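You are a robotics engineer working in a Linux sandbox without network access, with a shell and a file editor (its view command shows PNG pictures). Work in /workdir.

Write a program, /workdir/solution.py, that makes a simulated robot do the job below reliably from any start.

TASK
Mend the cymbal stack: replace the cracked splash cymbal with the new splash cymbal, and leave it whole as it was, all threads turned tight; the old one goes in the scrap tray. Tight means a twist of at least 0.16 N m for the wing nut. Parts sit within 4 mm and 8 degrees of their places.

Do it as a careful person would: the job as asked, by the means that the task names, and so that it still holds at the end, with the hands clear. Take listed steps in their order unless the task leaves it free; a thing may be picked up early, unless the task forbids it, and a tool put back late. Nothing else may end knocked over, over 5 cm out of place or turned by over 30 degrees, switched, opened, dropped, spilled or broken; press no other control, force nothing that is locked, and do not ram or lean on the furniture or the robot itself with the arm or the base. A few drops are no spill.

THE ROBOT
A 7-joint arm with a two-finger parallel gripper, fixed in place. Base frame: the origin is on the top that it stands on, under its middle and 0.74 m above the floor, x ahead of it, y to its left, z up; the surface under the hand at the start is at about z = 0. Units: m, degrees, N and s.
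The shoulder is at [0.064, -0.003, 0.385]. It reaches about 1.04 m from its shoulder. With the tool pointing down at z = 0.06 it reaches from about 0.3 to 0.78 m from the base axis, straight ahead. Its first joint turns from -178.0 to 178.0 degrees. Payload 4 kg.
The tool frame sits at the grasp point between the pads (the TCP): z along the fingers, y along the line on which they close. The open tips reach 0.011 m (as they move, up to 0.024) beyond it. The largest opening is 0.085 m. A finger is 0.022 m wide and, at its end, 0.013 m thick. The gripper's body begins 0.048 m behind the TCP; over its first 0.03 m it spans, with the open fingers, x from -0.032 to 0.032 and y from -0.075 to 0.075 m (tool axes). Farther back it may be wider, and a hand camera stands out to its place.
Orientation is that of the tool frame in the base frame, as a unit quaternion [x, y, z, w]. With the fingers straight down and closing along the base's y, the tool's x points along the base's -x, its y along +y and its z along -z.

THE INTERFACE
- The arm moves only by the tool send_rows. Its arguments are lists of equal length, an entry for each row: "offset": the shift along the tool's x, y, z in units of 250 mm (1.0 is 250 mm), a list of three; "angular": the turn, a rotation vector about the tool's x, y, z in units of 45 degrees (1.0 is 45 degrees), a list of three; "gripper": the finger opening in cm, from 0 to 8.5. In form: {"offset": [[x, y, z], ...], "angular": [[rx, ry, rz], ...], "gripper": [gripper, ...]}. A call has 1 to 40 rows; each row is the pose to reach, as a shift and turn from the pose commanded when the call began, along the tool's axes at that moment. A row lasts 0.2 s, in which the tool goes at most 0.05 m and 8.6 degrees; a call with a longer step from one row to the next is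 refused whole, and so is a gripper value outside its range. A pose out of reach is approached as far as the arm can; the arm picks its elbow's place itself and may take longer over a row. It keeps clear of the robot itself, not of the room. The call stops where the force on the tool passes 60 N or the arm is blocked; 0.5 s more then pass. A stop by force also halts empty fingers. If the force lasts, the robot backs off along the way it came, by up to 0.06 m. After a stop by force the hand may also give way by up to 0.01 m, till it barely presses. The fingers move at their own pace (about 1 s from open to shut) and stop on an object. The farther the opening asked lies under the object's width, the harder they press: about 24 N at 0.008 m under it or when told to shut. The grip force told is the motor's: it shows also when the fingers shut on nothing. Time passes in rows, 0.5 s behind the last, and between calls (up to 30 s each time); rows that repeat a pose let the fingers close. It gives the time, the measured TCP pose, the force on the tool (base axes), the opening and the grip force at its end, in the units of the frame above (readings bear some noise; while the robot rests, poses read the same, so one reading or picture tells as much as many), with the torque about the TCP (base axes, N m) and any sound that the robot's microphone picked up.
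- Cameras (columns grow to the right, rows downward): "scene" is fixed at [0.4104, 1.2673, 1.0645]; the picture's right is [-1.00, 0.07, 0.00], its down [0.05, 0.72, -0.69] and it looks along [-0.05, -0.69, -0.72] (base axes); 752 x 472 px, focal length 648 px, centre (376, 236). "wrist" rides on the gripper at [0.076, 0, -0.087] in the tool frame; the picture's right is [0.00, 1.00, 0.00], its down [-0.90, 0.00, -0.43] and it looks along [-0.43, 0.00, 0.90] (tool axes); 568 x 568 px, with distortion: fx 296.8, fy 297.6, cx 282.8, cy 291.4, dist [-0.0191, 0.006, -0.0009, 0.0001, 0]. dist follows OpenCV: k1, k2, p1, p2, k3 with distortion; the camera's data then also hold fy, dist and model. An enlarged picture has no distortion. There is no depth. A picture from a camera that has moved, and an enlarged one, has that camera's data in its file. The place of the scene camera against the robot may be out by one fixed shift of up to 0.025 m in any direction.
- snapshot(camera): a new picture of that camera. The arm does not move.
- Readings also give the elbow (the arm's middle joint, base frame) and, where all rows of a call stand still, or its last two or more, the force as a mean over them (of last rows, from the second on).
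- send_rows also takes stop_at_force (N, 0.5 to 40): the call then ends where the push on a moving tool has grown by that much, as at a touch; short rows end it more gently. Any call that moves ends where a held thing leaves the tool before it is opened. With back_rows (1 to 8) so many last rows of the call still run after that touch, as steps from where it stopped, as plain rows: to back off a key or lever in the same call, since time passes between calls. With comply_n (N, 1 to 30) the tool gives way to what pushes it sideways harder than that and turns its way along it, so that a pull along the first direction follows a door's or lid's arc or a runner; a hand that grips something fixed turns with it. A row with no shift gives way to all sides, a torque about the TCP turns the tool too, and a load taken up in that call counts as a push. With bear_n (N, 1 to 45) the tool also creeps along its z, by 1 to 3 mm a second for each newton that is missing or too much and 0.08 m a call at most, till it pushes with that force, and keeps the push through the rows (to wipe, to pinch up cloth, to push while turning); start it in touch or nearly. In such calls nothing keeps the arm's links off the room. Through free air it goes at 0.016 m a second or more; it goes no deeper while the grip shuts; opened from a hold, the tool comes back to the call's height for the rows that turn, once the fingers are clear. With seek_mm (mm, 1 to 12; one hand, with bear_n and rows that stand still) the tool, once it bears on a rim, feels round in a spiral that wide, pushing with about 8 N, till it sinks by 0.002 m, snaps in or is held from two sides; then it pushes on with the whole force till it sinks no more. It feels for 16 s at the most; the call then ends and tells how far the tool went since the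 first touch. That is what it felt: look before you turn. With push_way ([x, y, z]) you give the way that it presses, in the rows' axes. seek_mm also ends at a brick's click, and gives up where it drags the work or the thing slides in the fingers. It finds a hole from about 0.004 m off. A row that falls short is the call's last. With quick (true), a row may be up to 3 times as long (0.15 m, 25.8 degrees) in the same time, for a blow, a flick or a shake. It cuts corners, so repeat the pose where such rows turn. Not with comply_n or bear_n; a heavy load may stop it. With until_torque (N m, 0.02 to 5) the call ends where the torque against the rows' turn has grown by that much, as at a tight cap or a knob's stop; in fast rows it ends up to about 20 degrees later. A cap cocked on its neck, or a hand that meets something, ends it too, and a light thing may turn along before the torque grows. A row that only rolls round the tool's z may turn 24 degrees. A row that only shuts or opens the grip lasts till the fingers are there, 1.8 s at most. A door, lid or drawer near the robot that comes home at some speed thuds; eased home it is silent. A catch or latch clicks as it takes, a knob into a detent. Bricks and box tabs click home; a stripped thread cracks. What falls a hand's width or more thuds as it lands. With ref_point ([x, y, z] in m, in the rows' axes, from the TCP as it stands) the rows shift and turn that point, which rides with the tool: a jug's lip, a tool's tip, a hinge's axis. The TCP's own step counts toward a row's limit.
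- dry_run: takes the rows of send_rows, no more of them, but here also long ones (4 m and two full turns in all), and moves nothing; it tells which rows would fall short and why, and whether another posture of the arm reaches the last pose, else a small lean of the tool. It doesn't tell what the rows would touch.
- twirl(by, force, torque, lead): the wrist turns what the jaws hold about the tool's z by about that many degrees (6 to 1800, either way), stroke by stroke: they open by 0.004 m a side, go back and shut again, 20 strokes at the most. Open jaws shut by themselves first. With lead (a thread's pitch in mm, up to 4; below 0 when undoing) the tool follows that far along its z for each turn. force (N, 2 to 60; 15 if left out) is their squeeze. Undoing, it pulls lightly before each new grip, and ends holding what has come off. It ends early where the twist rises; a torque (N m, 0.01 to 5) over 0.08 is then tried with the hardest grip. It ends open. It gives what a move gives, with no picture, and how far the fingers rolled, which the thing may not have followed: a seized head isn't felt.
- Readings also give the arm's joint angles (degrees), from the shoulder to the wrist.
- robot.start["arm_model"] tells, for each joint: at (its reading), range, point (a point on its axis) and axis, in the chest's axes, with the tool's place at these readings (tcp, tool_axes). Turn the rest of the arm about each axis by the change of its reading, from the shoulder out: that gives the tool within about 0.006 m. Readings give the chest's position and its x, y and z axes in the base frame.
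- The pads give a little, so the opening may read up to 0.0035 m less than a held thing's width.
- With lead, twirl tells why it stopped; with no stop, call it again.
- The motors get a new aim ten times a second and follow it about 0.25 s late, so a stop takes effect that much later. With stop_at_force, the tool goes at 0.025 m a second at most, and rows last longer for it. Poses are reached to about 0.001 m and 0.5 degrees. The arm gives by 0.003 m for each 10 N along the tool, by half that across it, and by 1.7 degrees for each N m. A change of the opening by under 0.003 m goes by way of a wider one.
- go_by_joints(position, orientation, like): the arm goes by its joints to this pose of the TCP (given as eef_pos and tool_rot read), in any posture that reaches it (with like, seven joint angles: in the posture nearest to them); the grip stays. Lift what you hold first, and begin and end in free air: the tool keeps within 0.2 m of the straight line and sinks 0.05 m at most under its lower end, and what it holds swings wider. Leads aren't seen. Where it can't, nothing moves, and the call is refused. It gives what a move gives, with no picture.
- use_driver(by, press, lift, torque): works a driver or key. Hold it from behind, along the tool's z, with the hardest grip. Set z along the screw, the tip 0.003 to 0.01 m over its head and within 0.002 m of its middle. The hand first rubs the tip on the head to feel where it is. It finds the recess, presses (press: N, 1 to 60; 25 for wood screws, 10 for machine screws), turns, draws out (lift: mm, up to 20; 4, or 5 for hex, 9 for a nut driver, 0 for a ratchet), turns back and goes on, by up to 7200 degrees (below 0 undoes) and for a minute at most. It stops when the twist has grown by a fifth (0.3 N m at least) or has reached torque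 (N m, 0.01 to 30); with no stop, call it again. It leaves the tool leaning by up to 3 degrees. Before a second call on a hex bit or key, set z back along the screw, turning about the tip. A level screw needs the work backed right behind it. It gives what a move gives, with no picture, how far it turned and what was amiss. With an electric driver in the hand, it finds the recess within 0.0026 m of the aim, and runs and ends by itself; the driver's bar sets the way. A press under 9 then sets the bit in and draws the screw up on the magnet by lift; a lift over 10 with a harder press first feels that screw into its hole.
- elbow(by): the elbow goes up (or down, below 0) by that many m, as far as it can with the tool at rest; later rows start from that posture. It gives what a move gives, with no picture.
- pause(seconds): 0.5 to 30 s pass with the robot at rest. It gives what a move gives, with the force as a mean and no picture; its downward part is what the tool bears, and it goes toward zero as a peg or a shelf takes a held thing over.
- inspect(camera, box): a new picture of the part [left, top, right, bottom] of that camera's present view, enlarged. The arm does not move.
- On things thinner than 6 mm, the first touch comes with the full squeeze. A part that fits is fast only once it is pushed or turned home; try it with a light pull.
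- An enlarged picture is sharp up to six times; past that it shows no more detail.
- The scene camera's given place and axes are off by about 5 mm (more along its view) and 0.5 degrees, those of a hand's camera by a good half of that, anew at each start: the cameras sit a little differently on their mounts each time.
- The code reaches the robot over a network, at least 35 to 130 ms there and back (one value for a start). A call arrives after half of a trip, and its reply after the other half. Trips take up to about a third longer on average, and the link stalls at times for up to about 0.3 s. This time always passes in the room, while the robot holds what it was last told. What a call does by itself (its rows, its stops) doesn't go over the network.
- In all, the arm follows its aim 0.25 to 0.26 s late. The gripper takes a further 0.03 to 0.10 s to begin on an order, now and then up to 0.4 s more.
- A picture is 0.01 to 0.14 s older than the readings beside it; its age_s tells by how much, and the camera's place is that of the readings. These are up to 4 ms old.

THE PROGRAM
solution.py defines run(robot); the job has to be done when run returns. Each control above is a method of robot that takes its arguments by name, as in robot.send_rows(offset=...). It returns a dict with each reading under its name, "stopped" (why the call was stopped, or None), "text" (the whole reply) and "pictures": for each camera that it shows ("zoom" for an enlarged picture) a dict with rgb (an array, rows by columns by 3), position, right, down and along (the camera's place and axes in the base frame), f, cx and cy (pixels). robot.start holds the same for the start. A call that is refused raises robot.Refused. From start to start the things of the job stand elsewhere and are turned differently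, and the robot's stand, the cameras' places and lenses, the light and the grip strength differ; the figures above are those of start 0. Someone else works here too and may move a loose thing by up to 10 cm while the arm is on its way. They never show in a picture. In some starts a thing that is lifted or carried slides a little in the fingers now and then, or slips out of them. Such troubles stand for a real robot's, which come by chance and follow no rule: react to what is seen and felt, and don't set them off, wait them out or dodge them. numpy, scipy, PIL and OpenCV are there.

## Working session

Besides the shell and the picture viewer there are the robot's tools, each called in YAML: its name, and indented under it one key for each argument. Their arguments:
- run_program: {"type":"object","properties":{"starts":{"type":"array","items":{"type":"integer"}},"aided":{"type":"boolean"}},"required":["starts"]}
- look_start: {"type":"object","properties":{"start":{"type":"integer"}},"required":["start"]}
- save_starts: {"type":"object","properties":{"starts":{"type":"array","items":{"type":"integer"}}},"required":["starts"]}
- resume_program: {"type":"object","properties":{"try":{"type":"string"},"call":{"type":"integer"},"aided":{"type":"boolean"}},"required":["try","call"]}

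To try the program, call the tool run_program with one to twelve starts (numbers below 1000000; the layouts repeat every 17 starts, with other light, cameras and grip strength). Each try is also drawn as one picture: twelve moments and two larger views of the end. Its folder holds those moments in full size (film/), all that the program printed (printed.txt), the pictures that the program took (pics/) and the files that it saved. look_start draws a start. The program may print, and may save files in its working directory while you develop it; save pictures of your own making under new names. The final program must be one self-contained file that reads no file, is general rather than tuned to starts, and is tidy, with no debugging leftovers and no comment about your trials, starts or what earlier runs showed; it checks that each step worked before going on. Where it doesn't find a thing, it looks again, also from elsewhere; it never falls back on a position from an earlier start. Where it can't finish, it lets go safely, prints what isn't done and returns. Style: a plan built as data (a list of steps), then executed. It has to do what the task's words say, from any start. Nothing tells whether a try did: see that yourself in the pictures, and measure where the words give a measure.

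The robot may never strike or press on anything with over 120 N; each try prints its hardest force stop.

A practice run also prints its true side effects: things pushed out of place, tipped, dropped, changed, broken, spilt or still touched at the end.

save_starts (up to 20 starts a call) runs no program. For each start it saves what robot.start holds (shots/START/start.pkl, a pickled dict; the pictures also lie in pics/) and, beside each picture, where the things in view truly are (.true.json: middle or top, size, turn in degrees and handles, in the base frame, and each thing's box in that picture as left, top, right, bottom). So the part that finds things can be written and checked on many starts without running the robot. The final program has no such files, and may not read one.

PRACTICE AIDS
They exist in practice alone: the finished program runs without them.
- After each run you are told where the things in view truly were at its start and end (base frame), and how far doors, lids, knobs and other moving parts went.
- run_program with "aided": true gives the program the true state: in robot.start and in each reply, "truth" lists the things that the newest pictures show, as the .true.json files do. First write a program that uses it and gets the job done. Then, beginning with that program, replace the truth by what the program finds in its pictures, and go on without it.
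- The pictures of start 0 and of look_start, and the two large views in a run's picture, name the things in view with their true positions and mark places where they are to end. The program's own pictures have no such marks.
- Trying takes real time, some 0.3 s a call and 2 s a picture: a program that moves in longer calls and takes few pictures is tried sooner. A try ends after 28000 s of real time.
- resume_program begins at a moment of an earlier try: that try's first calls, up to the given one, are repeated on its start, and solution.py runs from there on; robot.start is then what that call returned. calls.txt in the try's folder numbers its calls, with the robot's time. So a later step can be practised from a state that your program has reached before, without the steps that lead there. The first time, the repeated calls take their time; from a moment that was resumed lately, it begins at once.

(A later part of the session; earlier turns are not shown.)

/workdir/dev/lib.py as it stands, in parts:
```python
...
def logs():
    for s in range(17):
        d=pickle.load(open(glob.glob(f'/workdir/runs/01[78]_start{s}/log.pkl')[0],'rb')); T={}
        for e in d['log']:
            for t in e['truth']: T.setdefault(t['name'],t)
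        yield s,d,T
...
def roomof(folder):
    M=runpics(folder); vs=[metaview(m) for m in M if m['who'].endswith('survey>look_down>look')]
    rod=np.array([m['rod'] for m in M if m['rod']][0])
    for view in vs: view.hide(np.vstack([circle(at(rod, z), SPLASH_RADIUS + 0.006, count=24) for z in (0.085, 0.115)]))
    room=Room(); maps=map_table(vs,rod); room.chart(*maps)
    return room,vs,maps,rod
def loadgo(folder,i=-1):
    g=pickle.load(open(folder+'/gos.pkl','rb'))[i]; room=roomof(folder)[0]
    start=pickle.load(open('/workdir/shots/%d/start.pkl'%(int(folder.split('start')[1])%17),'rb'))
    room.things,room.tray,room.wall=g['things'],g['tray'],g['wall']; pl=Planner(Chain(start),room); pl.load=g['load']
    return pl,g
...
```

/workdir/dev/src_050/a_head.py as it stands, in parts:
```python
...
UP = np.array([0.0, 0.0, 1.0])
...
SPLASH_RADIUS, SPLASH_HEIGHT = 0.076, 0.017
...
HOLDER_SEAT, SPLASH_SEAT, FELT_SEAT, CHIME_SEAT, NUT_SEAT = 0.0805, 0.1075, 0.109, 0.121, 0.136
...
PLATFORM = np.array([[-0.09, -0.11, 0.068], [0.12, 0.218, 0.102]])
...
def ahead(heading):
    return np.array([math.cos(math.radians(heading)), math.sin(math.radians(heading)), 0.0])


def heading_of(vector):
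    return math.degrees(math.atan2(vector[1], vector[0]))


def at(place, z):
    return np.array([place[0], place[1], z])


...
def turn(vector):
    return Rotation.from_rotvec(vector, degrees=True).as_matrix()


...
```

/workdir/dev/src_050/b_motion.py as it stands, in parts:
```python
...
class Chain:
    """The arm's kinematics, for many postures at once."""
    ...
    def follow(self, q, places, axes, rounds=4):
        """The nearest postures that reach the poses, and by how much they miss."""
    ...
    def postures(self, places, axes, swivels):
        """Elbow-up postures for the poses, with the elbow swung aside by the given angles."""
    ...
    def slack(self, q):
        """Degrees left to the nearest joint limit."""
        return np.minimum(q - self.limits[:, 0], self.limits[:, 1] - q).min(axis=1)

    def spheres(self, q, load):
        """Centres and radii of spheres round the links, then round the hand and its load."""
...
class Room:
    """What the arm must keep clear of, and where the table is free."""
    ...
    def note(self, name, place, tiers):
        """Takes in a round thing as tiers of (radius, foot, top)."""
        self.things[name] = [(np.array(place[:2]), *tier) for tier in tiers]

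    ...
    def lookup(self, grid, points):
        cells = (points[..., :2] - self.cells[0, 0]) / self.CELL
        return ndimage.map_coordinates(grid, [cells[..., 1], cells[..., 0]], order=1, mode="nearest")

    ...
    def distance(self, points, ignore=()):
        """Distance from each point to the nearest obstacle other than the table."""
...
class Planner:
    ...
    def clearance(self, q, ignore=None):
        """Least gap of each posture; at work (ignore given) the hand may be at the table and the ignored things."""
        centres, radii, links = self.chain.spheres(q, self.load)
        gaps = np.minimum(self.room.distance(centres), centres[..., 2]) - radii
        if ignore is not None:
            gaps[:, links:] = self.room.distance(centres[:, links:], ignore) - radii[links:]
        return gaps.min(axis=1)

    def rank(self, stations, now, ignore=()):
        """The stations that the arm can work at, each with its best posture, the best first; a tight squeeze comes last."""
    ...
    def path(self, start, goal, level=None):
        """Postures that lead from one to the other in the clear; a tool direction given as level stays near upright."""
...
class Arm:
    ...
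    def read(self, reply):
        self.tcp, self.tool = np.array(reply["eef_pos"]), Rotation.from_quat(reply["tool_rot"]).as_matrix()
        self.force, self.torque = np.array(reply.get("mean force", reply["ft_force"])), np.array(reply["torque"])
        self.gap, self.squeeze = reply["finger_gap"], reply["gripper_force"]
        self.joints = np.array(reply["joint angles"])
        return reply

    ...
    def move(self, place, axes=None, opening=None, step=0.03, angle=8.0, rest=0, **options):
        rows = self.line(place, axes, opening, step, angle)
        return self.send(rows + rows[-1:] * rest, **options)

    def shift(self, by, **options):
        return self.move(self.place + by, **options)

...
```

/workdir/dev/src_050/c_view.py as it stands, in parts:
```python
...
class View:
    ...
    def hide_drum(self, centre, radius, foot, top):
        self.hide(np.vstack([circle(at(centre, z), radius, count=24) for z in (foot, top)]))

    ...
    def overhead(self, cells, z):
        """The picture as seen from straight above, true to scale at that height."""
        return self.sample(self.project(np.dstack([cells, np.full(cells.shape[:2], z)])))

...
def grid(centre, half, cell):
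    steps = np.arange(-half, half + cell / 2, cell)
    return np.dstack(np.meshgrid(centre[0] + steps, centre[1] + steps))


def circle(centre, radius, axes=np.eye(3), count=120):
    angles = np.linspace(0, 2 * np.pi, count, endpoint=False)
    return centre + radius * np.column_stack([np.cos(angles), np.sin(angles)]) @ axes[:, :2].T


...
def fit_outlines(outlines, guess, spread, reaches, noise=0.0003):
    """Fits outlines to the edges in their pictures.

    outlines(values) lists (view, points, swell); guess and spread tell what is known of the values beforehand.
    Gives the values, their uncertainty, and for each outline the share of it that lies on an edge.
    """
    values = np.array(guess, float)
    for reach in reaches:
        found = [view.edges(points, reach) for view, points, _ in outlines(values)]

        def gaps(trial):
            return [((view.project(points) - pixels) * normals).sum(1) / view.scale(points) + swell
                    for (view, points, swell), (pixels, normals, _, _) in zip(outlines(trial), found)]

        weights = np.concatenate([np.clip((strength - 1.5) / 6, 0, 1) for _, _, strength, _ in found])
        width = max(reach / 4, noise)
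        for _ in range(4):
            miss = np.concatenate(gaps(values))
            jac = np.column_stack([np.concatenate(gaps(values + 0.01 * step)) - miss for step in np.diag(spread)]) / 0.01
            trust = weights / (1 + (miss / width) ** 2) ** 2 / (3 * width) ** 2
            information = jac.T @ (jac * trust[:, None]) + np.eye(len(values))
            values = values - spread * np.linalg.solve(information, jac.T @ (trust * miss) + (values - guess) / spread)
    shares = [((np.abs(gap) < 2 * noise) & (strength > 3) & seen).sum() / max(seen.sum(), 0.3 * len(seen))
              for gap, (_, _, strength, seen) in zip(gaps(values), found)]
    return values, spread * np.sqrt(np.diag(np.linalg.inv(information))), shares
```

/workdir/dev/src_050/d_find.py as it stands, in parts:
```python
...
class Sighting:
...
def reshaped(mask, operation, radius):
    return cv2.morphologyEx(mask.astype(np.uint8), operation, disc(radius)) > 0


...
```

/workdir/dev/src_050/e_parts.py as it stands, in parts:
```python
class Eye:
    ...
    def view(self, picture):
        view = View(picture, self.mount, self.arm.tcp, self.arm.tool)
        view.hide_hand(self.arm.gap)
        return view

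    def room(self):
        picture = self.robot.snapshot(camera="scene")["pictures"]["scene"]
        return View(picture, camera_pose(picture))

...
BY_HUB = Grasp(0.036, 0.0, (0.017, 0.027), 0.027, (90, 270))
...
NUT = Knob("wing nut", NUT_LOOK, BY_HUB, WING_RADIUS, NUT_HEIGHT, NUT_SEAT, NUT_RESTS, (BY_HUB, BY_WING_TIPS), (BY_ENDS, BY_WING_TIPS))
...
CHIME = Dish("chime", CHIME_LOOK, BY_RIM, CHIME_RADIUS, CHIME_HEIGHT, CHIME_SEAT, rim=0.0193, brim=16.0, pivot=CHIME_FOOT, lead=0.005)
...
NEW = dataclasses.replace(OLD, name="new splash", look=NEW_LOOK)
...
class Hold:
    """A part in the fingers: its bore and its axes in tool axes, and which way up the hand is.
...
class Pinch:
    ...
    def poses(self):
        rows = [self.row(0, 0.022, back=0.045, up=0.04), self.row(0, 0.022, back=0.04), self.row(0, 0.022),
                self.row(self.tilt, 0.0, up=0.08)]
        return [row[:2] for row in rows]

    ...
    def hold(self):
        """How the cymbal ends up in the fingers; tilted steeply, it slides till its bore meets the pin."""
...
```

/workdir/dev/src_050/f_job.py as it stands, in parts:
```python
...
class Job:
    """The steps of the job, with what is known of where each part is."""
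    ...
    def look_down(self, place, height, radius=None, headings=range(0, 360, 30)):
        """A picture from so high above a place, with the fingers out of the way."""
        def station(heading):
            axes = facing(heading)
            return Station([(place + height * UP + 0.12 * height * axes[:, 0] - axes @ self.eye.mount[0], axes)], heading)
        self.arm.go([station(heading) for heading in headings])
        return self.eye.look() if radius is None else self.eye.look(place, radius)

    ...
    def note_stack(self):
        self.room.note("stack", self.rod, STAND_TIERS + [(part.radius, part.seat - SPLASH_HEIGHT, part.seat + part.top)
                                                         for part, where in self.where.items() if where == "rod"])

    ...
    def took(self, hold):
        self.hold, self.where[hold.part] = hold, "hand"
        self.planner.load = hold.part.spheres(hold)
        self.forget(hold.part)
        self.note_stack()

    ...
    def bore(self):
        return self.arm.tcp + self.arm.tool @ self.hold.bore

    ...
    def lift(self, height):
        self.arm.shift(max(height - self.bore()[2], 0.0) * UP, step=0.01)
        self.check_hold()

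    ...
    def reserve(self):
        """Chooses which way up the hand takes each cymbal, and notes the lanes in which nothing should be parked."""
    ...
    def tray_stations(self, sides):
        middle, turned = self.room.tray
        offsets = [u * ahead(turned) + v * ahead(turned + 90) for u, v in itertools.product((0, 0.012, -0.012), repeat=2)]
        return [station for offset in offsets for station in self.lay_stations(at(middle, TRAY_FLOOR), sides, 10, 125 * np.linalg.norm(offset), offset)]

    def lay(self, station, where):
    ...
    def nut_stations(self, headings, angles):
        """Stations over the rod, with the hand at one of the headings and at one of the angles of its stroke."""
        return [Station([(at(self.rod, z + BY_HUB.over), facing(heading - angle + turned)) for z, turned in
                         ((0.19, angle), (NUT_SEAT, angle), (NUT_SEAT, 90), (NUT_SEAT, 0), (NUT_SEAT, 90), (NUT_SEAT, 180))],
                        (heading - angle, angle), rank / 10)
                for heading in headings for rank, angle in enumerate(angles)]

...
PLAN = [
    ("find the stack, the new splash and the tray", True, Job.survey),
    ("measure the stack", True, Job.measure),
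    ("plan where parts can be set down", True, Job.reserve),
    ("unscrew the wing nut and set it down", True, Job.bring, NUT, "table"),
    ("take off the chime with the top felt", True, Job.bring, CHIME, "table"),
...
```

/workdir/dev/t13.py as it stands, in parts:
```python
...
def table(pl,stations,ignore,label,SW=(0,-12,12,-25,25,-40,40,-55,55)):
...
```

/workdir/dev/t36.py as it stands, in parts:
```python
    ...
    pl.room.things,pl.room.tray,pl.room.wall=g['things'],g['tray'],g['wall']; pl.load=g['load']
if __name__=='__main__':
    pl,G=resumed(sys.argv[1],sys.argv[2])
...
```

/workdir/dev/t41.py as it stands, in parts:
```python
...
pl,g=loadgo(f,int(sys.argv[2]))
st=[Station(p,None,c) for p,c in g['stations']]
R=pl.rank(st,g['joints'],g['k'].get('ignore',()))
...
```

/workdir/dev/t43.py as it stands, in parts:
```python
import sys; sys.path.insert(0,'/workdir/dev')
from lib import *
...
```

View /workdir/v/m.png

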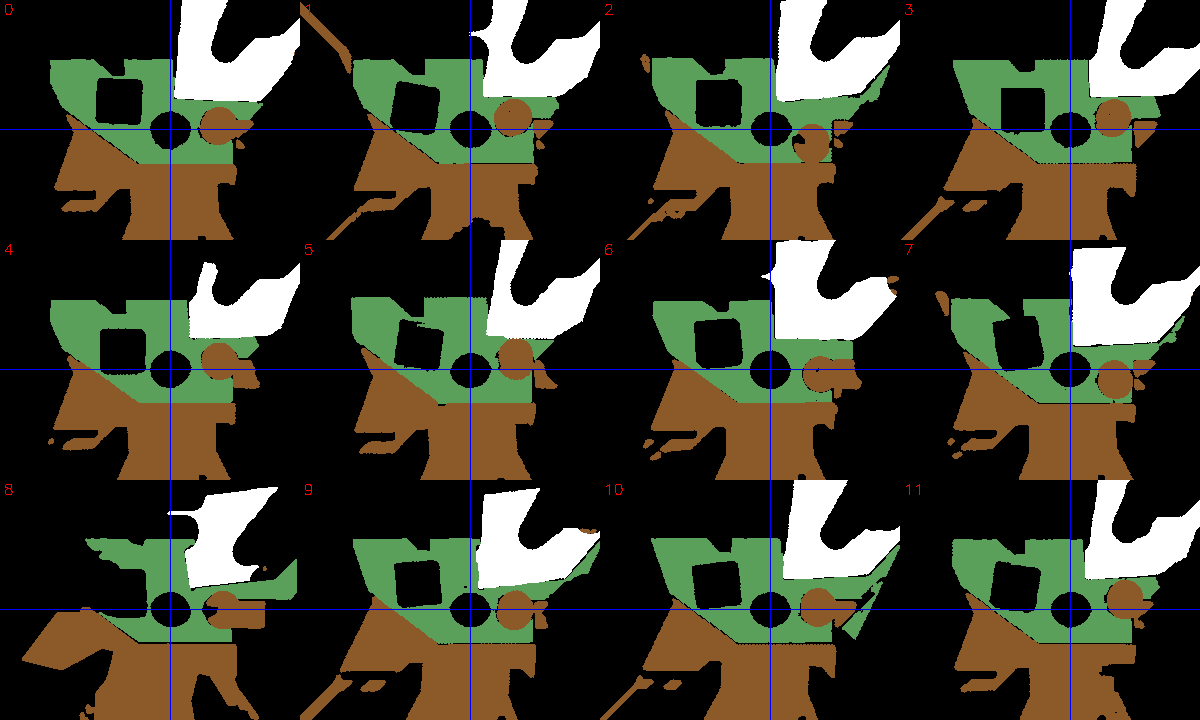

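```bash
cd /workdir; cat > dev/t44.py <<'E'
import sys; sys.path.insert(0,'/workdir/dev')
from lib import *
f='/workdir/runs/'+sys.argv[1]
pl,g=loadgo(f,int(sys.argv[2])); ig=g['k'].get('ignore',()); print(ig,len(g['stations']))
def why(pl,poses,ig):
    P=np.array([p for p,_ in poses]); A=np.array([a for _,a in poses])
    best=None
    for sw in pl.SWIVELS:
        q,miss=pl.chain.postures(P[:1],A[:1],np.array([sw])); out=[]; m=miss[0]; sl=99
        for i in range(len(P)):
            q,off=pl.chain.follow(q,P[i:i+1],A[i:i+1],8); m=max(m,off[0]); sl=min(sl,pl.chain.slack(q)[0])
            c,r,l=pl.chain.spheres(q,pl.load); gp=np.minimum(pl.room.distance(c),c[...,2])-r
            if i: gp[:,l:]=pl.room.distance(c[:,l:],ig)-r[l:]
            j=gp[0].argmin(); out.append((round(gp[0,j],3),i,j-l,c[0,j].round(2).tolist()))
        o=(m<0.002 and sl>=0,min(out),round(m,3),round(sl))
        if best is None or o>best: best=o
    return best
res=[(why(pl,p,ig),round(heading_of(p[0][1][:,2])),p[1][0].round(3).tolist()) for p,c in g['stations']]
for r in sorted(res,key=lambda r:-r[0][1][0])[:int(sys.argv[3])]: print(str(r).replace('np.float64','').replace('np.int64','').replace('np.',''))
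E
python3 dev/t44.py 055_start90 7 40; python3 dev/t44.py 055_start90 -1 16
```

```text
() 320
((False_, ((0.08), 1, (24), [0.52, 0.36, 0.18]), (0.218), -3), -103, [0.559, 0.331, 0.033])
((False_, ((0.079), 1, (27), [0.54, 0.32, 0.16]), (0.187), -4), -108, [0.588, 0.28, 0.033])
((False_, ((0.07), 1, (26), [0.54, 0.34, 0.15]), (0.22), -1), -111, [0.616, 0.254, 0.033])
((False_, ((0.067), 1, (-4), [0.69, 0.32, 0.57]), (0.208), -8), -124, [0.552, 0.298, 0.033])
((False_, ((0.065), 0, (25), [0.5, 0.29, 0.16]), (0.165), 2), -105, [0.56, 0.306, 0.033])
((False_, ((0.056), 0, (28), [0.49, 0.31, 0.16]), (0.214), -1), -106, [0.586, 0.305, 0.033])
((False_, ((0.046), 1, (29), [0.5, 0.33, 0.15]), (0.197), -9), -126, [0.554, 0.272, 0.033])
((False_, ((0.044), 1, (29), [0.47, 0.28, 0.15]), (0.254), -10), -130, [0.581, 0.245, 0.033])
((False_, ((0.043), 0, (28), [0.49, 0.19, 0.11]), (0.163), -6), -125, [0.528, 0.273, 0.033])
((False_, ((0.039), 0, (30), [0.47, 0.2, 0.15]), (0.285), -12), -133, [0.608, 0.218, 0.033])
((False_, ((0.037), 1, (27), [0.5, 0.32, 0.13]), (0.163), -7), -129, [0.555, 0.246, 0.033])
((False_, ((0.036), 1, (-4), [0.71, 0.3, 0.52]), (0.185), -6), -132, [0.583, 0.219, 0.033])
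((False_, ((0.035), 1, (7), [0.72, 0.27, 0.31]), (0.192), -3), -113, [0.618, 0.228, 0.033])
((False_, ((0.034), 0, (27), [0.5, 0.16, 0.09]), (0.164), 2), -110, [0.565, 0.254, 0.033])
((False_, ((0.034), 2, (25), [0.51, 0.35, 0.1]), (0.174), 1), -113, [0.592, 0.228, 0.033])
((False_, ((0.034), 0, (11), [0.47, 0.2, 0.11]), (0.292), -9), -135, [0.61, 0.192, 0.033])
((False_, ((0.033), 1, (7), [0.73, 0.28, 0.27]), (0.149), 0), -110, [0.59, 0.254, 0.033])
((False_, ((0.032), 0, (41), [0.47, 0.25, 0.13]), (0.328), -12), -130, [0.607, 0.245, 0.033])
((False_, ((0.029), 2, (26), [0.63, 0.29, 0.05]), (0.188), 8), -90, [0.621, 0.283, 0.033])
((False_, ((0.029), 0, (27), [0.52, 0.14, 0.09]), (0.208), 0), -115, [0.594, 0.202, 0.033])
((False_, ((0.024), 0, (27), [0.53, 0.12, 0.22]), (0.288), -9), -125, [0.578, 0.298, 0.033])
((False_, ((0.023), 0, (22), [0.46, 0.27, 0.12]), (0.373), -5), -111, [0.665, 0.279, 0.033])
((False_, ((0.022), 0, (12), [0.61, 0.11, 0.29]), (0.31), -9), -123, [0.576, 0.324, 0.033])
((False_, ((0.021), 1, (29), [0.45, 0.3, 0.14]), (0.261), -12), -127, [0.579, 0.271, 0.033])
((False_, ((0.02), 0, (37), [0.43, 0.26, 0.12]), (0.347), -12), -128, [0.605, 0.271, 0.033])
((False_, ((0.018), 0, (12), [0.63, 0.13, 0.18]), (0.333), -2), -109, [0.614, 0.28, 0.033])
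((False_, ((0.016), 2, (25), [0.49, 0.34, 0.09]), (0.176), -5), -107, [0.562, 0.28, 0.033])
((False_, ((0.015), 3, (11), [0.61, 0.1, 0.31]), (0.358), -8), -131, [0.682, 0.27, 0.033])
((False_, ((0.014), 0, (38), [0.42, 0.26, 0.12]), (0.345), -10), -133, [0.634, 0.218, 0.033])
((False_, ((0.014), 2, (41), [0.64, 0.28, 0.04]), (0.195), 5), -92, [0.623, 0.258, 0.033])
((False_, ((0.011), 0, (30), [0.45, 0.18, 0.09]), (0.36), -12), -126, [0.603, 0.297, 0.033])
((False_, ((0.01), 3, (26), [0.43, 0.44, 0.1]), (0.1), 4), -104, [0.535, 0.306, 0.033])
((False_, ((0.008), 0, (37), [0.42, 0.27, 0.12]), (0.356), -10), -131, [0.632, 0.244, 0.033])
((False_, ((0.008), 0, (23), [0.45, 0.28, 0.1]), (0.325), -3), -110, [0.64, 0.279, 0.033])
((False_, ((0.008), 2, (3), [0.58, 0.32, 0.03]), (0.006), -7), -95, [0.576, 0.207, 0.033])
((False_, ((0.007), 0, (23), [0.44, 0.28, 0.11]), (0.322), -4), -112, [0.642, 0.254, 0.033])
((False_, ((0.006), 2, (13), [0.6, 0.34, 0.04]), (0.238), 8), -91, [0.647, 0.283, 0.033])
((False_, ((0.005), 1, (3), [0.58, 0.32, 0.04]), (0.122), 2), -91, [0.597, 0.258, 0.033])
((False_, ((0.005), 1, (3), [0.57, 0.34, 0.03]), (0.128), -5), -89, [0.595, 0.283, 0.033])
((False_, ((0.005), 0, (29), [0.45, 0.17, 0.1]), (0.41), -10), -130, [0.656, 0.27, 0.033])
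('chime', 'table') 102
((False_, ((0.038), 2, (8), [0.52, 0.36, 0.16]), (0.33), -6), -114, [0.586, 0.268, 0.033])
((False_, ((0.037), 2, (8), [0.68, 0.24, 0.2]), (0.241), -7), -114, [0.586, 0.268, 0.033])
((False_, ((0.026), 0, (1), [0.53, 0.33, 0.14]), (0.291), -8), -120, [0.594, 0.263, 0.033])
((False_, ((0.025), 0, (6), [0.48, 0.26, 0.09]), (0.323), -8), -132, [0.61, 0.252, 0.033])
((False_, ((0.025), 0, (6), [0.48, 0.26, 0.09]), (0.323), -8), -132, [0.61, 0.252, 0.033])
((False_, ((0.024), 0, (7), [0.45, 0.37, 0.16]), (0.291), -8), -120, [0.594, 0.263, 0.033])
((False_, ((0.022), 2, (8), [0.52, 0.33, 0.12]), (0.247), -6), -108, [0.576, 0.271, 0.033])
((False_, ((0.017), 2, (8), [0.52, 0.33, 0.1]), (0.127), 0), -102, [0.567, 0.274, 0.033])
((False_, ((0.005), 2, (7), [0.5, 0.31, 0.1]), (0.215), -15), -108, [0.576, 0.271, 0.033])
((False_, ((0.0), 0, (6), [0.46, 0.29, 0.09]), (0.316), -8), -126, [0.603, 0.258, 0.033])
((False_, ((0.0), 0, (6), [0.46, 0.29, 0.09]), (0.316), -8), -126, [0.603, 0.258, 0.033])
((False_, ((-0.003), 2, (7), [0.5, 0.32, 0.1]), (0.127), 0), -102, [0.567, 0.274, 0.033])
((False_, ((-0.004), 1, (8), [0.5, 0.36, 0.11]), (0.013), 2), -96, [0.557, 0.275, 0.033])
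((True_, ((-0.016), 1, (8), [0.49, 0.36, 0.1]), (0.0), 14), -90, [0.547, 0.276, 0.033])
((False_, ((-0.025), 1, (7), [0.48, 0.35, 0.1]), (0.013), 2), -96, [0.557, 0.275, 0.033])
((True_, ((-0.03), 3, (7), [0.41, 0.13, 0.2]), (0.0), 14), -12, [0.455, 0.2, 0.033])
```

```bash
cd /workdir; cat > dev/emu.py <<'E'
"""Planning-only emulation on synthetic layouts.  emu.py FROM TO [moved] [wide]"""
import sys,os; os.environ['OMP_NUM_THREADS']=os.environ['OPENBLAS_NUM_THREADS']='1'; sys.path.insert(0,'/workdir/dev')
from lib import *
cv2.setNumThreads(1)
START=pickle.load(open('/workdir/shots/0/start.pkl','rb'))
TABLE=np.array([(-0.16,-0.168),(0.315,-0.168),(0.315,0.06),(0.7,0.06),(0.7,0.353),(-0.75,0.353),(-0.75,0.29)])
def layout(seed,wide=False):
    r=np.random.default_rng(seed); U=r.uniform
    base,yaw=((r.choice([0.53,0.53,0.48]),r.choice([0.02,-0.03])),r.choice([135,-135,-135,135,180]))
    if wide: base,yaw=[((-0.47,0.12),90),((-0.47,0.12),45),((-0.47,0.07),90),((-0.52,0.12),90),((-0.47,0.12),0),((-0.47,0.07),-45),((0.53,0.02),90),((0.53,0.02),-90),((0.58,0.02),180),((0.43,-0.03),135),((0.48,-0.08),-135),((0.0,-0.5),90)][seed%12]
    while True:
        new=(U(0.185,0.24),U(-0.065,0.058)); chart=(U(0.22,0.31),U(0.218,0.262),U(-3,7)); tray=(U(-0.273,-0.23),U(0.09,0.15),U(-10,10))
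        if new[1]+0.095<chart[1]-0.0965: return dict(base=base,yaw=yaw,new=new,chart=chart,tray=tray,r=r)
class Rob:
    class Refused(Exception): pass
    def __init__(s): s.start=START; s.ch=Chain(START); s.q=np.array(START['joint angles'],float); s.p=np.array(START['eef_pos']); s.A=Rotation.from_quat(START['tool_rot']).as_matrix(); s.g=0.085
    def rep(s): return {'eef_pos':s.p,'tool_rot':Rotation.from_matrix(s.A).as_quat(),'ft_force':[0,0,0],'torque':[0,0,0],'finger_gap':s.g,'gripper_force':0,'joint angles':s.q,'stopped':None,'text':''}
    def go_by_joints(s,position,like,orientation): s.q=np.array(like); s.p=np.array(position); s.A=Rotation.from_quat(orientation).as_matrix(); return s.rep()
    def send_rows(s,offset,angular,gripper,**k):
        p,A=s.p,s.A
        for o,a in list(zip(offset,angular))[::-3][::-1]:
            s.p=p+A@np.array(o)*0.25; s.A=A@turn(np.array(a)*45); s.q=s.ch.follow(s.q[None],s.p[None],s.A[None],3)[0][0]
        s.g=gripper[-1]/100; return s.rep()
class Dry(Job):
    def holds(s,g): return s.hold is not None or s.trying
    trying=True; moved=0
    def back_off(s): pass
    def confirm(s,part,place): return place
    def sight_stack(s,v): pass
    def sight_hold(s): return True
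    def locate(s,part):
        p=at(s.places[part],HOLDER_SEAT if s.where[part]=='holder' else 0.0)
        if s.moved and s.where[part]=='table' and part not in s.was and s.L['r'].random()<s.moved:
            s.was.add(part)
            for _ in range(200):
                q=p+s.L['r'].uniform(0.04,0.1)*ahead(s.L['r'].uniform(0,360))
                if min(s.room.lookup(s.room.table_margin,q[None])[0],s.room.distance(at(q,0.01)[None],(part.name,))[0],s.room.distance(at(q,0.1)[None],(part.name,))[0])>part.radius+0.008: p=q; s.log.append('moved'); break
        p=p+np.r_[s.L['r'].normal(0,0.001,2),0]
        s.look_down(p,0.34); s.note(part,p); return Sighting(p,1.0,s.L['r'].uniform(0,180)*(part is NUT))
    def sink(s,height,step,force=3.0):
        s.arm.shift((max(height,0.008 if s.hold.part is CHIME else 0.0)-s.bore()[2])*UP); return height>0
    def thread(s): pass
    def seat(s): s.sink(s.hold.part.seat,0.01)
    def unscrew(s):
        s.arm.go(s.nut_stations((s.L['yaw']+90,s.L['yaw']-90),range(0,101,20)),ignore=('stack',)); s.arm.move(at(s.rod,0.17))
        s.took(Hold(NUT,BY_HUB,np.array([0.0,0.0,BY_HUB.over]),s.arm.tool.T)); s.lift(0.19)
    def scrap(s): s.lay(s.arm.go(s.tray_stations((s.hold.side,)),ignore=('tray',)),'tray')
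def build(L):
    R=turn(UP*L['yaw']); rod=R@at(-np.array(L['base']),0); W=lambda uv,z=0.0: rod+R@at(uv,z); r=L['r']
    job=Dry(Rob()); job.L=L; job.was=set(); job.log=[]; job.eye.look=lambda *a: None
    job.rod=rod+np.r_[r.normal(0,0.002,2),0]; job.note_stack(); views=[]
    for h in (heading_of(rod),heading_of(rod)+180):
        job.look_down(job.rod,0.53,headings=[h]); v=job.eye.view(START['pictures']['wrist']); v.hide_drum(job.rod,SPLASH_RADIUS+0.006,0.085,0.115); views.append(v)
    cells=grid(job.rod,0.75,Room.CELL); table,floor,chart=np.zeros((3,*cells.shape[:2]),bool)
    def mask(pts,cam=None):
        pts=np.array(pts)
        if cam is not None: pts=cam+(pts-cam)*(cam[2]/(cam[2]-pts[:,2:]))
        c=np.round((pts[:,:2]-cells[0,0])/Room.CELL*16).astype(np.int32)
        return cv2.fillPoly(np.zeros(table.shape,'u1'),[c if cam is None else cv2.convexHull(c)],1,8,4)>0
    box=lambda c,hu,hv,z:[W(np.array(c[:2])+(turn(UP*c[2])@[a*hu,b*hv,0])[:2],z) for a in (1,-1) for b in (1,-1)]
    top=mask([W(p) for p in TABLE]); front=((cells-rod[:2])@R[:2,1]<0.3)
    for v in views:
        clear=v.overhead(cells,0.0)[1]; cam=v.place
        ch=mask(box(L['chart'],0.21,0.0965,0)+box(L['chart'],0.21,0,0.265),cam); tr=mask(box(L['tray'],0.098,0.098,0)+box(L['tray'],0.098,0.098,0.026),cam)
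        nw=mask(np.vstack([circle(W(L['new'],0.066),0.076),circle(W(L['new']),0.05)]),cam); pf=mask([[x,y,0.1] for x in PLATFORM[:,0] for y in PLATFORM[:,1]],cam)
        free=clear&~ch&~tr&~nw&~pf
        table|=reshaped(free&top,cv2.MORPH_ERODE,1) if r.random()<0.7 else free&top; chart|=ch&clear; floor|=reshaped(free&~top&front,cv2.MORPH_ERODE,1)|(nw&clear)
    chart=reshaped(chart,cv2.MORPH_CLOSE,14)&~reshaped(table,cv2.MORPH_OPEN,6)
    job.room.chart(cells,table&~chart,floor,chart); job.room.tray=(W(L['tray'][:2])[:2],(L['yaw']+L['tray'][2])%90); job.note(NEW,W(L['new'],HOLDER_SEAT)); job.W=W; job.loc=lambda p:((at(p,0)-rod)@R)[:2]
    job.true=rod
    go=job.arm.go
    def spy(st,**k):
        who=sys._getframe(1).f_code.co_name
        try: s=go(st,**k)
        except Trouble: job.log.append(f'{who}:FAIL'); job.failed=(st,k); raise
        if who!='look_down' or s.cost>20: job.log.append(f'{who[:9]}:{s.cost:.0f}')
        job.worst=max(job.worst,s.cost); return s
    job.worst=0; job.arm.go=spy
    return job
def play(seed,moved=0,wide=False,upto=99):
    L=layout(seed,wide); t=time.process_time(); job=build(L); job.moved=moved; job.rod=job.true; job.note_stack(); ok=True
    job.reserve()
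    for title,needed,*step in [PLAN[i] for i in (3,4,5,6,8,9,10,12)][:upto]:
        job.log.append('|')
        try: step[0](job,*step[1:])
        except Trouble as e: ok=False; break
        if step[2]=='table': job.log.append(str(np.round(job.loc(job.places[step[1]])*100).astype(int).tolist()).replace(' ',''))
    f=lambda v:','.join(f'{x:.2f}' if abs(x)<1 else f'{x:.0f}' for x in v)
    print(seed,'ok' if ok else 'FAIL',f'{job.worst:.0f}',f"b{f(L['base'])} y{L['yaw']} n{f(L['new'])} t{f(L['tray'][:2])} c{f(L['chart'][:2])} {time.process_time()-t:.0f}s ",' '.join(job.log).replace('take_','').replace(' | ','|'),flush=True)
    return job
if __name__=='__main__':
    a=sys.argv[1].split('-'); seeds=range(int(a[0]),int(a[1])) if len(a)>1 else map(int,a[0].split(','))
    for seed in seeds: play(seed,float(sys.argv[2]) if len(sys.argv)>2 else 0,len(sys.argv)>3)
E
(timeout 500 python3 dev/emu.py 0-12 > v/e0.txt 2>&1 &  timeout 500 python3 dev/emu.py 12-24 > v/e1.txt 2>&1; wait); cat v/e0.txt v/e1.txt
```

```text
0 ok 4 b0.48,-0.03 y-135 n0.19,-0.06 t-0.24,0.12 c0.29,0.26 29s  | unscrew:1 park:1 [-4,18]|dish:1 park:4 [-16,-5]|knob:1 park:3 [-9,27]|dish:3 scrap:1|dish:4 stack:3|knob:2 stack:0|dish:0 stack:2|knob:1 set_nut_o:1
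1 ok 5 b0.53,-0.03 y135 n0.23,0.00 t-0.25,0.10 c0.25,0.25 27s  | unscrew:1 park:1 [-7,18]|dish:0 park:5 [-16,-9]|knob:1 park:3 [-12,27]|dish:1 scrap:1|dish:1 stack:2|knob:2 stack:1|dish:0 stack:2|knob:1 set_nut_o:1
2 ok 5 b0.48,0.02 y135 n0.23,-0.05 t-0.27,0.11 c0.27,0.25 30s  | unscrew:1 park:1 [-7,18]|dish:0 park:5 [-18,-7]|knob:1 park:4 [-12,27]|dish:1 scrap:1|dish:1 stack:2|knob:3 stack:0|dish:0 stack:2|knob:0 set_nut_o:1
3 ok 6 b0.48,0.02 y135 n0.23,0.01 t-0.27,0.13 c0.23,0.24 25s  | unscrew:1 park:2 [-9,16]|dish:0 park:6 [-19,-5]|knob:1 park:3 [-9,27]|dish:1 scrap:1|dish:1 stack:2|knob:2 stack:1|dish:0 stack:2|knob:1 set_nut_o:1
4 ok 4 b0.48,-0.03 y180 n0.24,-0.06 t-0.27,0.14 c0.27,0.23 28s  | unscrew:1 park:1 [-8,17]|dish:0 park:3 [-18,-5]|knob:1 park:4 [-10,25]|dish:1 scrap:1|dish:2 stack:2|knob:1 stack:0|dish:0 stack:2|knob:0 set_nut_o:1
5 ok 5 b0.48,-0.03 y135 n0.21,-0.03 t-0.27,0.09 c0.22,0.23 25s  | unscrew:1 park:1 [-9,16]|dish:0 park:5 [-18,-7]|knob:1 park:3 [-14,25]|dish:1 scrap:2|dish:1 stack:2|knob:1 stack:1|dish:0 stack:2|knob:2 set_nut_o:1
6 ok 4 b0.53,-0.03 y-135 n0.21,-0.02 t-0.26,0.13 c0.31,0.25 27s  | unscrew:1 park:1 [-2,19]|dish:0 park:4 [-18,-7]|knob:1 park:3 [-9,23]|dish:2 scrap:1|dish:3 stack:2|knob:0 stack:0|dish:0 stack:2|knob:0 set_nut_o:1
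7 ok 5 b0.48,-0.03 y135 n0.23,-0.04 t-0.24,0.14 c0.25,0.26 24s  | unscrew:1 park:3 [-5,16]|dish:0 park:5 [-19,-5]|knob:1 park:4 [-7,25]|dish:1 scrap:1|dish:1 stack:2|knob:2 stack:0|dish:1 stack:2|knob:2 set_nut_o:1
8 ok 8 b0.48,0.02 y-135 n0.20,0.03 t-0.26,0.10 c0.30,0.24 29s  | unscrew:1 park:2 [-16,-9]|dish:1 park:8 [-2,23]|knob:1 park:4 [-14,25]|dish:5 scrap:0|dish:3 stack:5|knob:1 stack:0|dish:7 stack:2|knob:0 set_nut_o:1
9 ok 11 b0.53,-0.03 y180 n0.22,0.03 t-0.23,0.09 c0.28,0.26 27s  | unscrew:1 park:1 [-3,17]|dish:0 park:11 [-10,27]|knob:1 park:2 [-18,-8]|dish:1 scrap:0|dish:1 stack:2|knob:0 stack:0|dish:6 stack:2|knob:2 set_nut_o:1
10 ok 4 b0.48,-0.03 y-135 n0.23,-0.05 t-0.24,0.12 c0.27,0.22 27s  | unscrew:1 park:1 [-5,19]|dish:0 park:4 [-16,-9]|knob:1 park:4 [-11,25]|dish:2 scrap:1|dish:4 stack:3|knob:1 stack:0|dish:0 stack:2|knob:2 set_nut_o:1
11 ok 4 b0.53,0.02 y135 n0.22,-0.06 t-0.27,0.15 c0.23,0.26 26s  | unscrew:1 park:1 [-7,18]|dish:0 park:4 [-18,-4]|knob:1 park:4 [14,7]|dish:1 scrap:1|dish:1 stack:2|knob:2 stack:1|dish:0 stack:2|knob:2 set_nut_o:1
12 ok 4 b0.53,0.02 y180 n0.20,-0.04 t-0.27,0.14 c0.25,0.23 27s  | unscrew:1 park:1 [-8,17]|dish:0 park:3 [-18,-5]|knob:1 park:4 [-10,25]|dish:1 scrap:1|dish:2 stack:2|knob:1 stack:0|dish:0 stack:2|knob:1 set_nut_o:1
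13 ok 4 b0.48,-0.03 y180 n0.23,-0.03 t-0.27,0.14 c0.23,0.26 26s  | unscrew:1 park:1 [-8,17]|dish:0 park:3 [-18,-5]|knob:1 park:4 [-13,25]|dish:1 scrap:0|dish:1 stack:2|knob:1 stack:1|dish:0 stack:2|knob:1 set_nut_o:1
14 ok 5 b0.53,-0.03 y135 n0.22,0.04 t-0.24,0.12 c0.28,0.24 30s  | unscrew:1 park:1 [-5,19]|dish:0 park:4 [-18,-7]|knob:1 park:5 [-12,27]|dish:1 scrap:1|dish:1 stack:2|knob:2 stack:1|dish:0 stack:2|knob:0 set_nut_o:1
15 ok 4 b0.48,-0.03 y135 n0.20,-0.06 t-0.26,0.12 c0.27,0.22 28s  | unscrew:1 park:1 [-7,18]|dish:0 park:4 [-18,-7]|knob:1 park:3 [-5,27]|dish:1 scrap:1|dish:1 stack:2|knob:2 stack:0|dish:1 stack:2|knob:0 set_nut_o:1
16 ok 5 b0.53,-0.03 y180 n0.19,-0.02 t-0.24,0.09 c0.28,0.22 26s  | unscrew:1 park:1 [-5,20]|dish:0 park:5 [-15,-8]|knob:1 park:5 [-8,12]|dish:1 scrap:1|dish:1 stack:2|knob:3 stack:0|dish:0 stack:2|knob:0 set_nut_o:1
17 ok 4 b0.48,-0.03 y135 n0.22,-0.02 t-0.25,0.13 c0.24,0.23 25s  | unscrew:1 park:2 [-7,18]|dish:0 park:4 [-18,-7]|knob:1 park:4 [-9,27]|dish:1 scrap:0|dish:1 stack:2|knob:2 stack:0|dish:0 stack:2|knob:3 set_nut_o:1
18 ok 5 b0.48,0.02 y-135 n0.20,-0.05 t-0.25,0.12 c0.31,0.24 27s  | unscrew:1 park:1 [-2,19]|dish:1 park:4 [-16,-9]|knob:1 park:3 [-9,16]|dish:5 scrap:1|dish:5 stack:5|knob:0 stack:0|dish:0 stack:2|knob:1 set_nut_o:1
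19 ok 6 b0.53,0.02 y-135 n0.20,-0.06 t-0.25,0.11 c0.25,0.25 25s  | unscrew:1 park:1 [-7,18]|dish:0 park:5 [-18,-7]|knob:1 park:3 [-11,25]|dish:4 scrap:1|dish:6 stack:3|knob:1 stack:0|dish:1 stack:2|knob:1 set_nut_o:1
20 ok 6 b0.48,0.02 y-135 n0.19,-0.00 t-0.23,0.13 c0.26,0.22 24s  | unscrew:1 park:2 [-5,16]|dish:1 park:6 [-19,-5]|knob:1 park:3 [-7,25]|dish:5 scrap:1|dish:3 stack:5|knob:1 stack:0|dish:1 stack:2|knob:1 set_nut_o:2
21 ok 4 b0.53,-0.03 y-135 n0.22,-0.05 t-0.27,0.15 c0.28,0.26 28s  | unscrew:1 park:1 [-7,18]|dish:0 park:3 [-18,-4]|knob:1 park:3 [-5,27]|dish:2 scrap:2|dish:4 stack:2|knob:2 stack:0|dish:0 stack:2|knob:0 set_nut_o:1
22 ok 75 b0.48,0.02 y135 n0.19,0.02 t-0.24,0.09 c0.26,0.26 27s  | unscrew:1 park:2 [-14,-11]|dish:0 park:67 [-5,27]|knob:1 park:4 [-21,-7]|dish:1 scrap:0|dish:1 stack:2|knob:0 stack:1|dish:75 stack:2|knob:1 set_nut_o:1
23 ok 4 b0.53,-0.03 y-135 n0.19,-0.05 t-0.26,0.13 c0.28,0.26 27s  | unscrew:1 park:1 [-7,18]|dish:0 park:4 [-16,-5]|knob:1 park:4 [-5,27]|dish:2 scrap:1|dish:4 stack:2|knob:2 stack:0|dish:0 stack:2|knob:0 set_nut_o:1
```

```bash
cd /workdir; (timeout 560 python3 dev/emu.py 0-18 1 > v/e0.txt 2>&1 &  timeout 560 python3 dev/emu.py 0-18 0 wide > v/e1.txt 2>&1; wait); cut -d' ' -f1-5,10- v/e0.txt | sed 's/.*\(^[0-9]* [a-zA-Z]* [0-9]* [^ ]* [^ ]*\).*scrap:[0-9]*|/\1 /'; cut -d' ' -f1-5,10- v/e1.txt
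```

```text
0 ok 4 b0.48,-0.03 y-135 dish:4 stack:3|moved knob:2 stack:0|moved dish:0 stack:2|moved knob:0 set_nut_o:1
1 ok 5 b0.53,-0.03 y135 dish:1 stack:2|moved knob:0 stack:1|moved dish:0 stack:2|moved knob:4 set_nut_o:1
2 FAIL 5 b0.48,0.02 y135 dish:1 stack:2|moved look_down:FAIL
3 FAIL 20 b0.48,0.02 y135 dish:1 stack:2|moved knob:20 park:3
4 ok 6 b0.48,-0.03 y180 dish:2 stack:2|moved knob:6 stack:0|moved dish:0 stack:2|moved knob:4 set_nut_o:1
5 FAIL 6 b0.48,-0.03 y135 dish:1 stack:2|moved knob:6 park:4
6 ok 5 b0.53,-0.03 y-135 dish:3 stack:2|moved knob:2 stack:0|moved dish:0 stack:2|moved knob:5 set_nut_o:1
7 FAIL 9 b0.48,-0.03 y135 dish:1 stack:2|moved knob:9 park:2
8 FAIL 8 b0.48,0.02 y-135 dish:3 stack:5|moved knob:0 stack:1|moved dish:FAIL
9 ok 11 b0.53,-0.03 y180 dish:1 stack:2|moved knob:4 stack:0|moved dish:8 stack:2|moved knob:1 set_nut_o:1
10 FAIL 58 b0.48,-0.03 y-135 dish:4 stack:3|moved look_down:58 knob:12 park:3
11 FAIL 14 b0.53,0.02 y135 dish:1 stack:2|moved knob:14 park:2
12 FAIL 4 b0.53,0.02 y180 dish:2 stack:2|moved look_down:FAIL
13 FAIL 12 b0.48,-0.03 y180 dish:1 stack:2|moved knob:12 park:3
14 FAIL 5 b0.53,-0.03 y135 dish:1 stack:2|moved look_down:FAIL
15 ok 4 b0.48,-0.03 y135 dish:1 stack:2|moved knob:1 stack:1|moved dish:0 stack:2|moved knob:4 set_nut_o:1
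16 ok 5 b0.53,-0.03 y180 dish:1 stack:2|moved knob:4 stack:0|dish:0 stack:2|moved knob:3 set_nut_o:1
17 FAIL 10 b0.48,-0.03 y135 dish:1 stack:2|moved knob:10 park:3
0 ok 64 b-0.47,0.12 y90  | unscrew:1 park:2 [-5,17]|dish:0 park:4 [-17,-5]|knob:1 park:4 [15,7]|dish:1 scrap:64|dish:1 stack:2|knob:2 stack:1|dish:1 stack:2|knob:2 set_nut_o:7
1 ok 10 b-0.47,0.12 y45  | unscrew:1 park:3 [-16,-9]|dish:0 park:10 [-7,28]|knob:1 park:4 [-5,16]|dish:1 scrap:3|dish:1 stack:2|knob:2 stack:1|dish:5 stack:2|knob:1 set_nut_o:1
2 FAIL 140 b-0.47,0.07 y90  | unscrew:1 park:2 [-7,17]|dish:1 park:4 [-15,-8]|knob:1 park:4 [18,7]|dish:1 scrap:140|dish:1 stack:2|knob:3 stack:1|dish:0 stack:2|knob:1 set_nut_on:FAIL
3 FAIL 7 b-0.52,0.12 y90  | unscrew:1 park:3 [-7,20]|dish:0 park:5 [-15,-8]|knob:1 park:5 [-10,12]|dish:1 scrap:7|look_down:FAIL
4 ok 3 b-0.47,0.12 y0  | unscrew:1 park:2 [-5,20]|dish:0 park:3 [-17,-5]|knob:1 park:3 [-10,13]|dish:1 scrap:3|dish:1 stack:2|knob:2 stack:1|dish:0 stack:2|knob:1 set_nut_o:1
5 ok 10 b-0.47,0.07 y-45  | unscrew:1 park:6 [-9,-12]|dish:0 park:10 [-7,28]|knob:1 park:4 [-19,-5]|dish:1 scrap:6|dish:1 stack:2|knob:1 stack:1|dish:4 stack:2|knob:3 set_nut_o:1
6 ok 4 b0.53,0.02 y90  | unscrew:1 park:1 [-5,17]|dish:0 park:4 [-15,-8]|knob:1 park:3 [-2,25]|dish:1 scrap:0|dish:1 stack:2|knob:1 stack:0|dish:0 stack:2|knob:0 set_nut_o:1
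7 FAIL 4 b0.53,0.02 y-90  | unscrew:2 park:4 [-18,-5]|dish:FAIL
8 ok 8 b0.58,0.02 y180  | unscrew:1 park:1 [-5,17]|dish:0 park:8 [15,-10]|knob:1 park:1 [-18,-8]|dish:1 scrap:1|dish:1 stack:2|knob:0 stack:1|dish:0 stack:2|knob:0 set_nut_o:1
9 ok 6 b0.43,-0.03 y135  | unscrew:1 park:1 [-4,18]|dish:0 park:6 [-16,-9]|knob:1 park:3 [-11,25]|dish:1 scrap:1|dish:1 stack:2|knob:1 stack:0|dish:1 stack:2|knob:1 set_nut_o:1
10 ok 4 b0.48,-0.08 y-135  | unscrew:1 park:1 [-5,19]|dish:0 park:4 [-16,-9]|knob:1 park:4 [-11,25]|dish:1 scrap:1|dish:2 stack:2|knob:1 stack:0|dish:0 stack:2|knob:2 set_nut_o:1
11 ok 7 b0.00,-0.50 y90  | unscrew:3 park:4 [-10,12]|dish:0 park:7 [-22,-3]|knob:2 park:5 [-12,-10]|dish:1 scrap:1|dish:1 stack:2|knob:2 stack:1|dish:1 stack:2|knob:3 set_nut_o:2
12 ok 142 b-0.47,0.12 y90  | unscrew:1 park:2 [-7,17]|dish:0 park:3 [-17,-5]|knob:1 park:5 [-10,25]|dish:1 scrap:142|dish:1 stack:2|knob:3 stack:1|dish:1 stack:2|knob:1 set_nut_o:7
13 ok 91 b-0.47,0.12 y45  | unscrew:1 park:3 [-9,19]|dish:0 park:3 [-18,-4]|knob:1 park:4 [14,7]|dish:1 scrap:91|dish:1 stack:2|knob:3 stack:0|dish:0 stack:2|knob:1 set_nut_o:1
14 FAIL 66 b-0.47,0.07 y90  | unscrew:1 park:2 [-5,20]|dish:0 park:4 [-15,-8]|knob:1 park:3 [25,-10]|dish:1 scrap:66|dish:1 stack:2|knob:0 stack:1|dish:1 stack:2|knob:1 set_nut_on:FAIL
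15 FAIL 5 b-0.52,0.12 y90  | unscrew:1 park:2 [-7,17]|dish:0 park:4 [-15,-8]|knob:1 park:5 [-2,25]|dish:1 scrap:5|look_down:FAIL
16 ok 8 b-0.47,0.12 y0  | unscrew:1 park:2 [-5,20]|dish:0 park:8 [-15,-7]|knob:1 park:6 [-10,25]|dish:1 scrap:0|dish:1 stack:2|knob:2 stack:1|dish:0 stack:2|knob:1 set_nut_o:1
17 ok 9 b-0.47,0.07 y-45  | unscrew:1 park:4 [-7,18]|dish:0 park:9 [-18,-7]|knob:1 park:5 [-9,27]|dish:1 scrap:4|dish:1 stack:2|knob:3 stack:1|dish:1 stack:2|knob:3 set_nut_o:1
```

```bash
cd /workdir; python3 - <<'E'
import sys; sys.path.insert(0,'dev')
s=open('dev/emu.py').read()
a=s.index("    def locate(s,part):"); b=s.index("    def sink(")
s=s[:a]+'''    def locate(s,part):
        p=at(s.places[part],HOLDER_SEAT if s.where[part]=='holder' else 0.0)
        if s.moved and s.where[part]=='table' and part not in s.was and s.L['r'].random()<s.moved:
            s.was.add(part)
            for _ in range(200):
                q=p+s.L['r'].uniform(0.04,0.1)*ahead(s.L['r'].uniform(0,360))
                if min(s.room.lookup(s.room.table_margin,q[None])[0],s.room.distance(at(q,0.01)[None],(part.name,))[0],s.room.distance(at(q,0.1)[None],(part.name,))[0])>part.radius+0.008: p=q; s.log.append('moved'+str(np.round(s.loc(q)*100).astype(int).tolist()).replace(' ','')); break
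        s.real=p+np.r_[s.L['r'].normal(0,0.001,2),0]
        return Job.locate(s,part)
    def make_out(s,part,view,near,perched): return Sighting(s.real,1.0*(np.abs(s.real-near)[:2].max()<0.125),s.L['r'].uniform(0,180)*(part is NUT))
'''+s[b:]
s=s.replace('''        try: step[0](job,*step[1:])
        except Trouble as e: ok=False; break
''','''        for k in range(4):
            try: step[0](job,*step[1:]); break
            except Trouble as e:
                if 'anew' not in str(e) or k==3: ok=False; break
        if not ok: break
''')
s=s.replace("except Trouble: job.log.append(f'{who}:FAIL')","except Trouble: job.log.append(f'{who}:none')")
open('dev/emu.py','w').write(s)
E
cat > dev/t45.py <<'E'
import sys; sys.path.insert(0,'/workdir/dev')
from emu import *
job=play(int(sys.argv[1]),float(sys.argv[2]),len(sys.argv)>3)
st,k=job.failed; pl=job.planner; ig=k.get('ignore',())
R=pl.rank(st,job.arm.joints,ig); print(len(st),len(R),[round(s.cost) for s in R[:8]],job.arm.joints,pl.clearance(job.arm.joints[None]))
for s in R[:4]: print(s.posture,pl.clearance(s.posture[None]),pl.path(job.arm.joints,s.posture,k.get('level')))
def why(poses):
    P=np.array([p for p,_ in poses]); A=np.array([a for _,a in poses]); best=None
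    for sw in pl.SWIVELS:
        q,miss=pl.chain.postures(P[:1],A[:1],np.array([sw])); out=[]; m=miss[0]; sl=(99,0)
        for i in range(len(P)):
            q,off=pl.chain.follow(q,P[i:i+1],A[i:i+1],8); m=max(m,off[0]); d=np.minimum(q-pl.chain.limits[:,0],pl.chain.limits[:,1]-q)[0]; sl=min(sl,(round(d.min()),int(d.argmin())))
            c,r,l=pl.chain.spheres(q,pl.load); gp=np.minimum(pl.room.distance(c),c[...,2])-r
            if i: gp[:,l:]=pl.room.distance(c[:,l:],ig)-r[l:]
            j=gp[0].argmin(); out.append((round(float(gp[0,j]),3),i,int(j-l),c[0,j].round(2).tolist()))
        o=(bool(m<0.002),sl[0]>=0,min(out),round(float(m),3),sl,sw)
        if best is None or o>best: best=o
    return best
res=[(why(s.poses),round(heading_of(s.poses[0][1][:,2]))) for s in st]
for r in sorted(res,reverse=True)[:6]: print(r)
E
(python3 dev/t45.py 2 0 w > v/e0.txt 2>&1 & python3 dev/t45.py 7 0 w > v/e1.txt 2>&1; wait); cat v/e0.txt v/e1.txt
```

```text
2 FAIL 140 b-0.47,0.07 y90 n0.23,-0.05 t-0.27,0.11 c0.27,0.25 29s  | unscrew:1 park:2 [-7,17]|dish:1 park:4 [-15,-8]|knob:1 park:4 [18,7]|dish:1 scrap:140|dish:1 stack:2|knob:3 stack:1|dish:0 stack:2|knob:1 set_nut_on:none
24 0 [] [ 80.88  56.29 -50.36 109.32  61.47  46.82   0.11] [0.05]
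((True, True, (-0.055, 3, -10, [0.01, 0.22, 0.65]), 0.0, (44, 3), 40), 165)
((True, True, (-0.055, 3, -10, [0.01, 0.22, 0.65]), 0.0, (44, 3), 40), 150)
((True, True, (-0.055, 3, -10, [0.01, 0.22, 0.65]), 0.0, (44, 3), 40), 135)
((True, True, (-0.055, 3, -10, [0.01, 0.22, 0.65]), 0.0, (44, 3), 40), 120)
((True, True, (-0.055, 3, -10, [0.01, 0.22, 0.65]), 0.0, (44, 3), 40), 105)
((True, True, (-0.055, 3, -10, [0.01, 0.22, 0.65]), 0.0, (44, 3), 40), 90)
7 FAIL 4 b0.53,0.02 y-90 n0.23,-0.04 t-0.24,0.14 c0.25,0.26 17s  | unscrew:2 park:4 [-18,-5]|dish:none
102 20 [3, 3, 3, 3, 4, 4, 4, 5] [ 93.71  81.25 -40.6   24.82  40.81  79.81 -19.82] [0.02]
[166.32  64.03  26.83 121.    82.36  49.97 -89.02] [0.04] None
[165.27  64.22  27.01 113.3   70.29  52.15 -77.06] [0.04] None
[162.28  74.74  40.88  79.55  28.72  69.12 -39.5 ] [0.03] None
[166.21  72.87  41.24  88.69  33.05  60.73 -43.47] [0.04] None
((True, True, (0.044, 0, 6, [-0.09, 0.47, 0.19]), 0.0, (2, 0), -40), 44)
((True, True, (0.044, 0, 6, [-0.09, 0.47, 0.19]), 0.0, (2, 0), -40), 44)
((True, True, (0.041, 2, -12, [-0.12, 0.05, 0.42]), 0.0, (5, 0), -40), 38)
((True, True, (0.041, 2, -12, [-0.12, 0.05, 0.42]), 0.0, (5, 0), -40), 38)
((True, True, (0.037, 1, 3, [-0.12, 0.41, 0.12]), 0.0, (0, 0), -40), 50)
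((True, True, (0.037, 1, 2, [-0.12, 0.41, 0.12]), 0.0, (0, 0), -40), 50)
```

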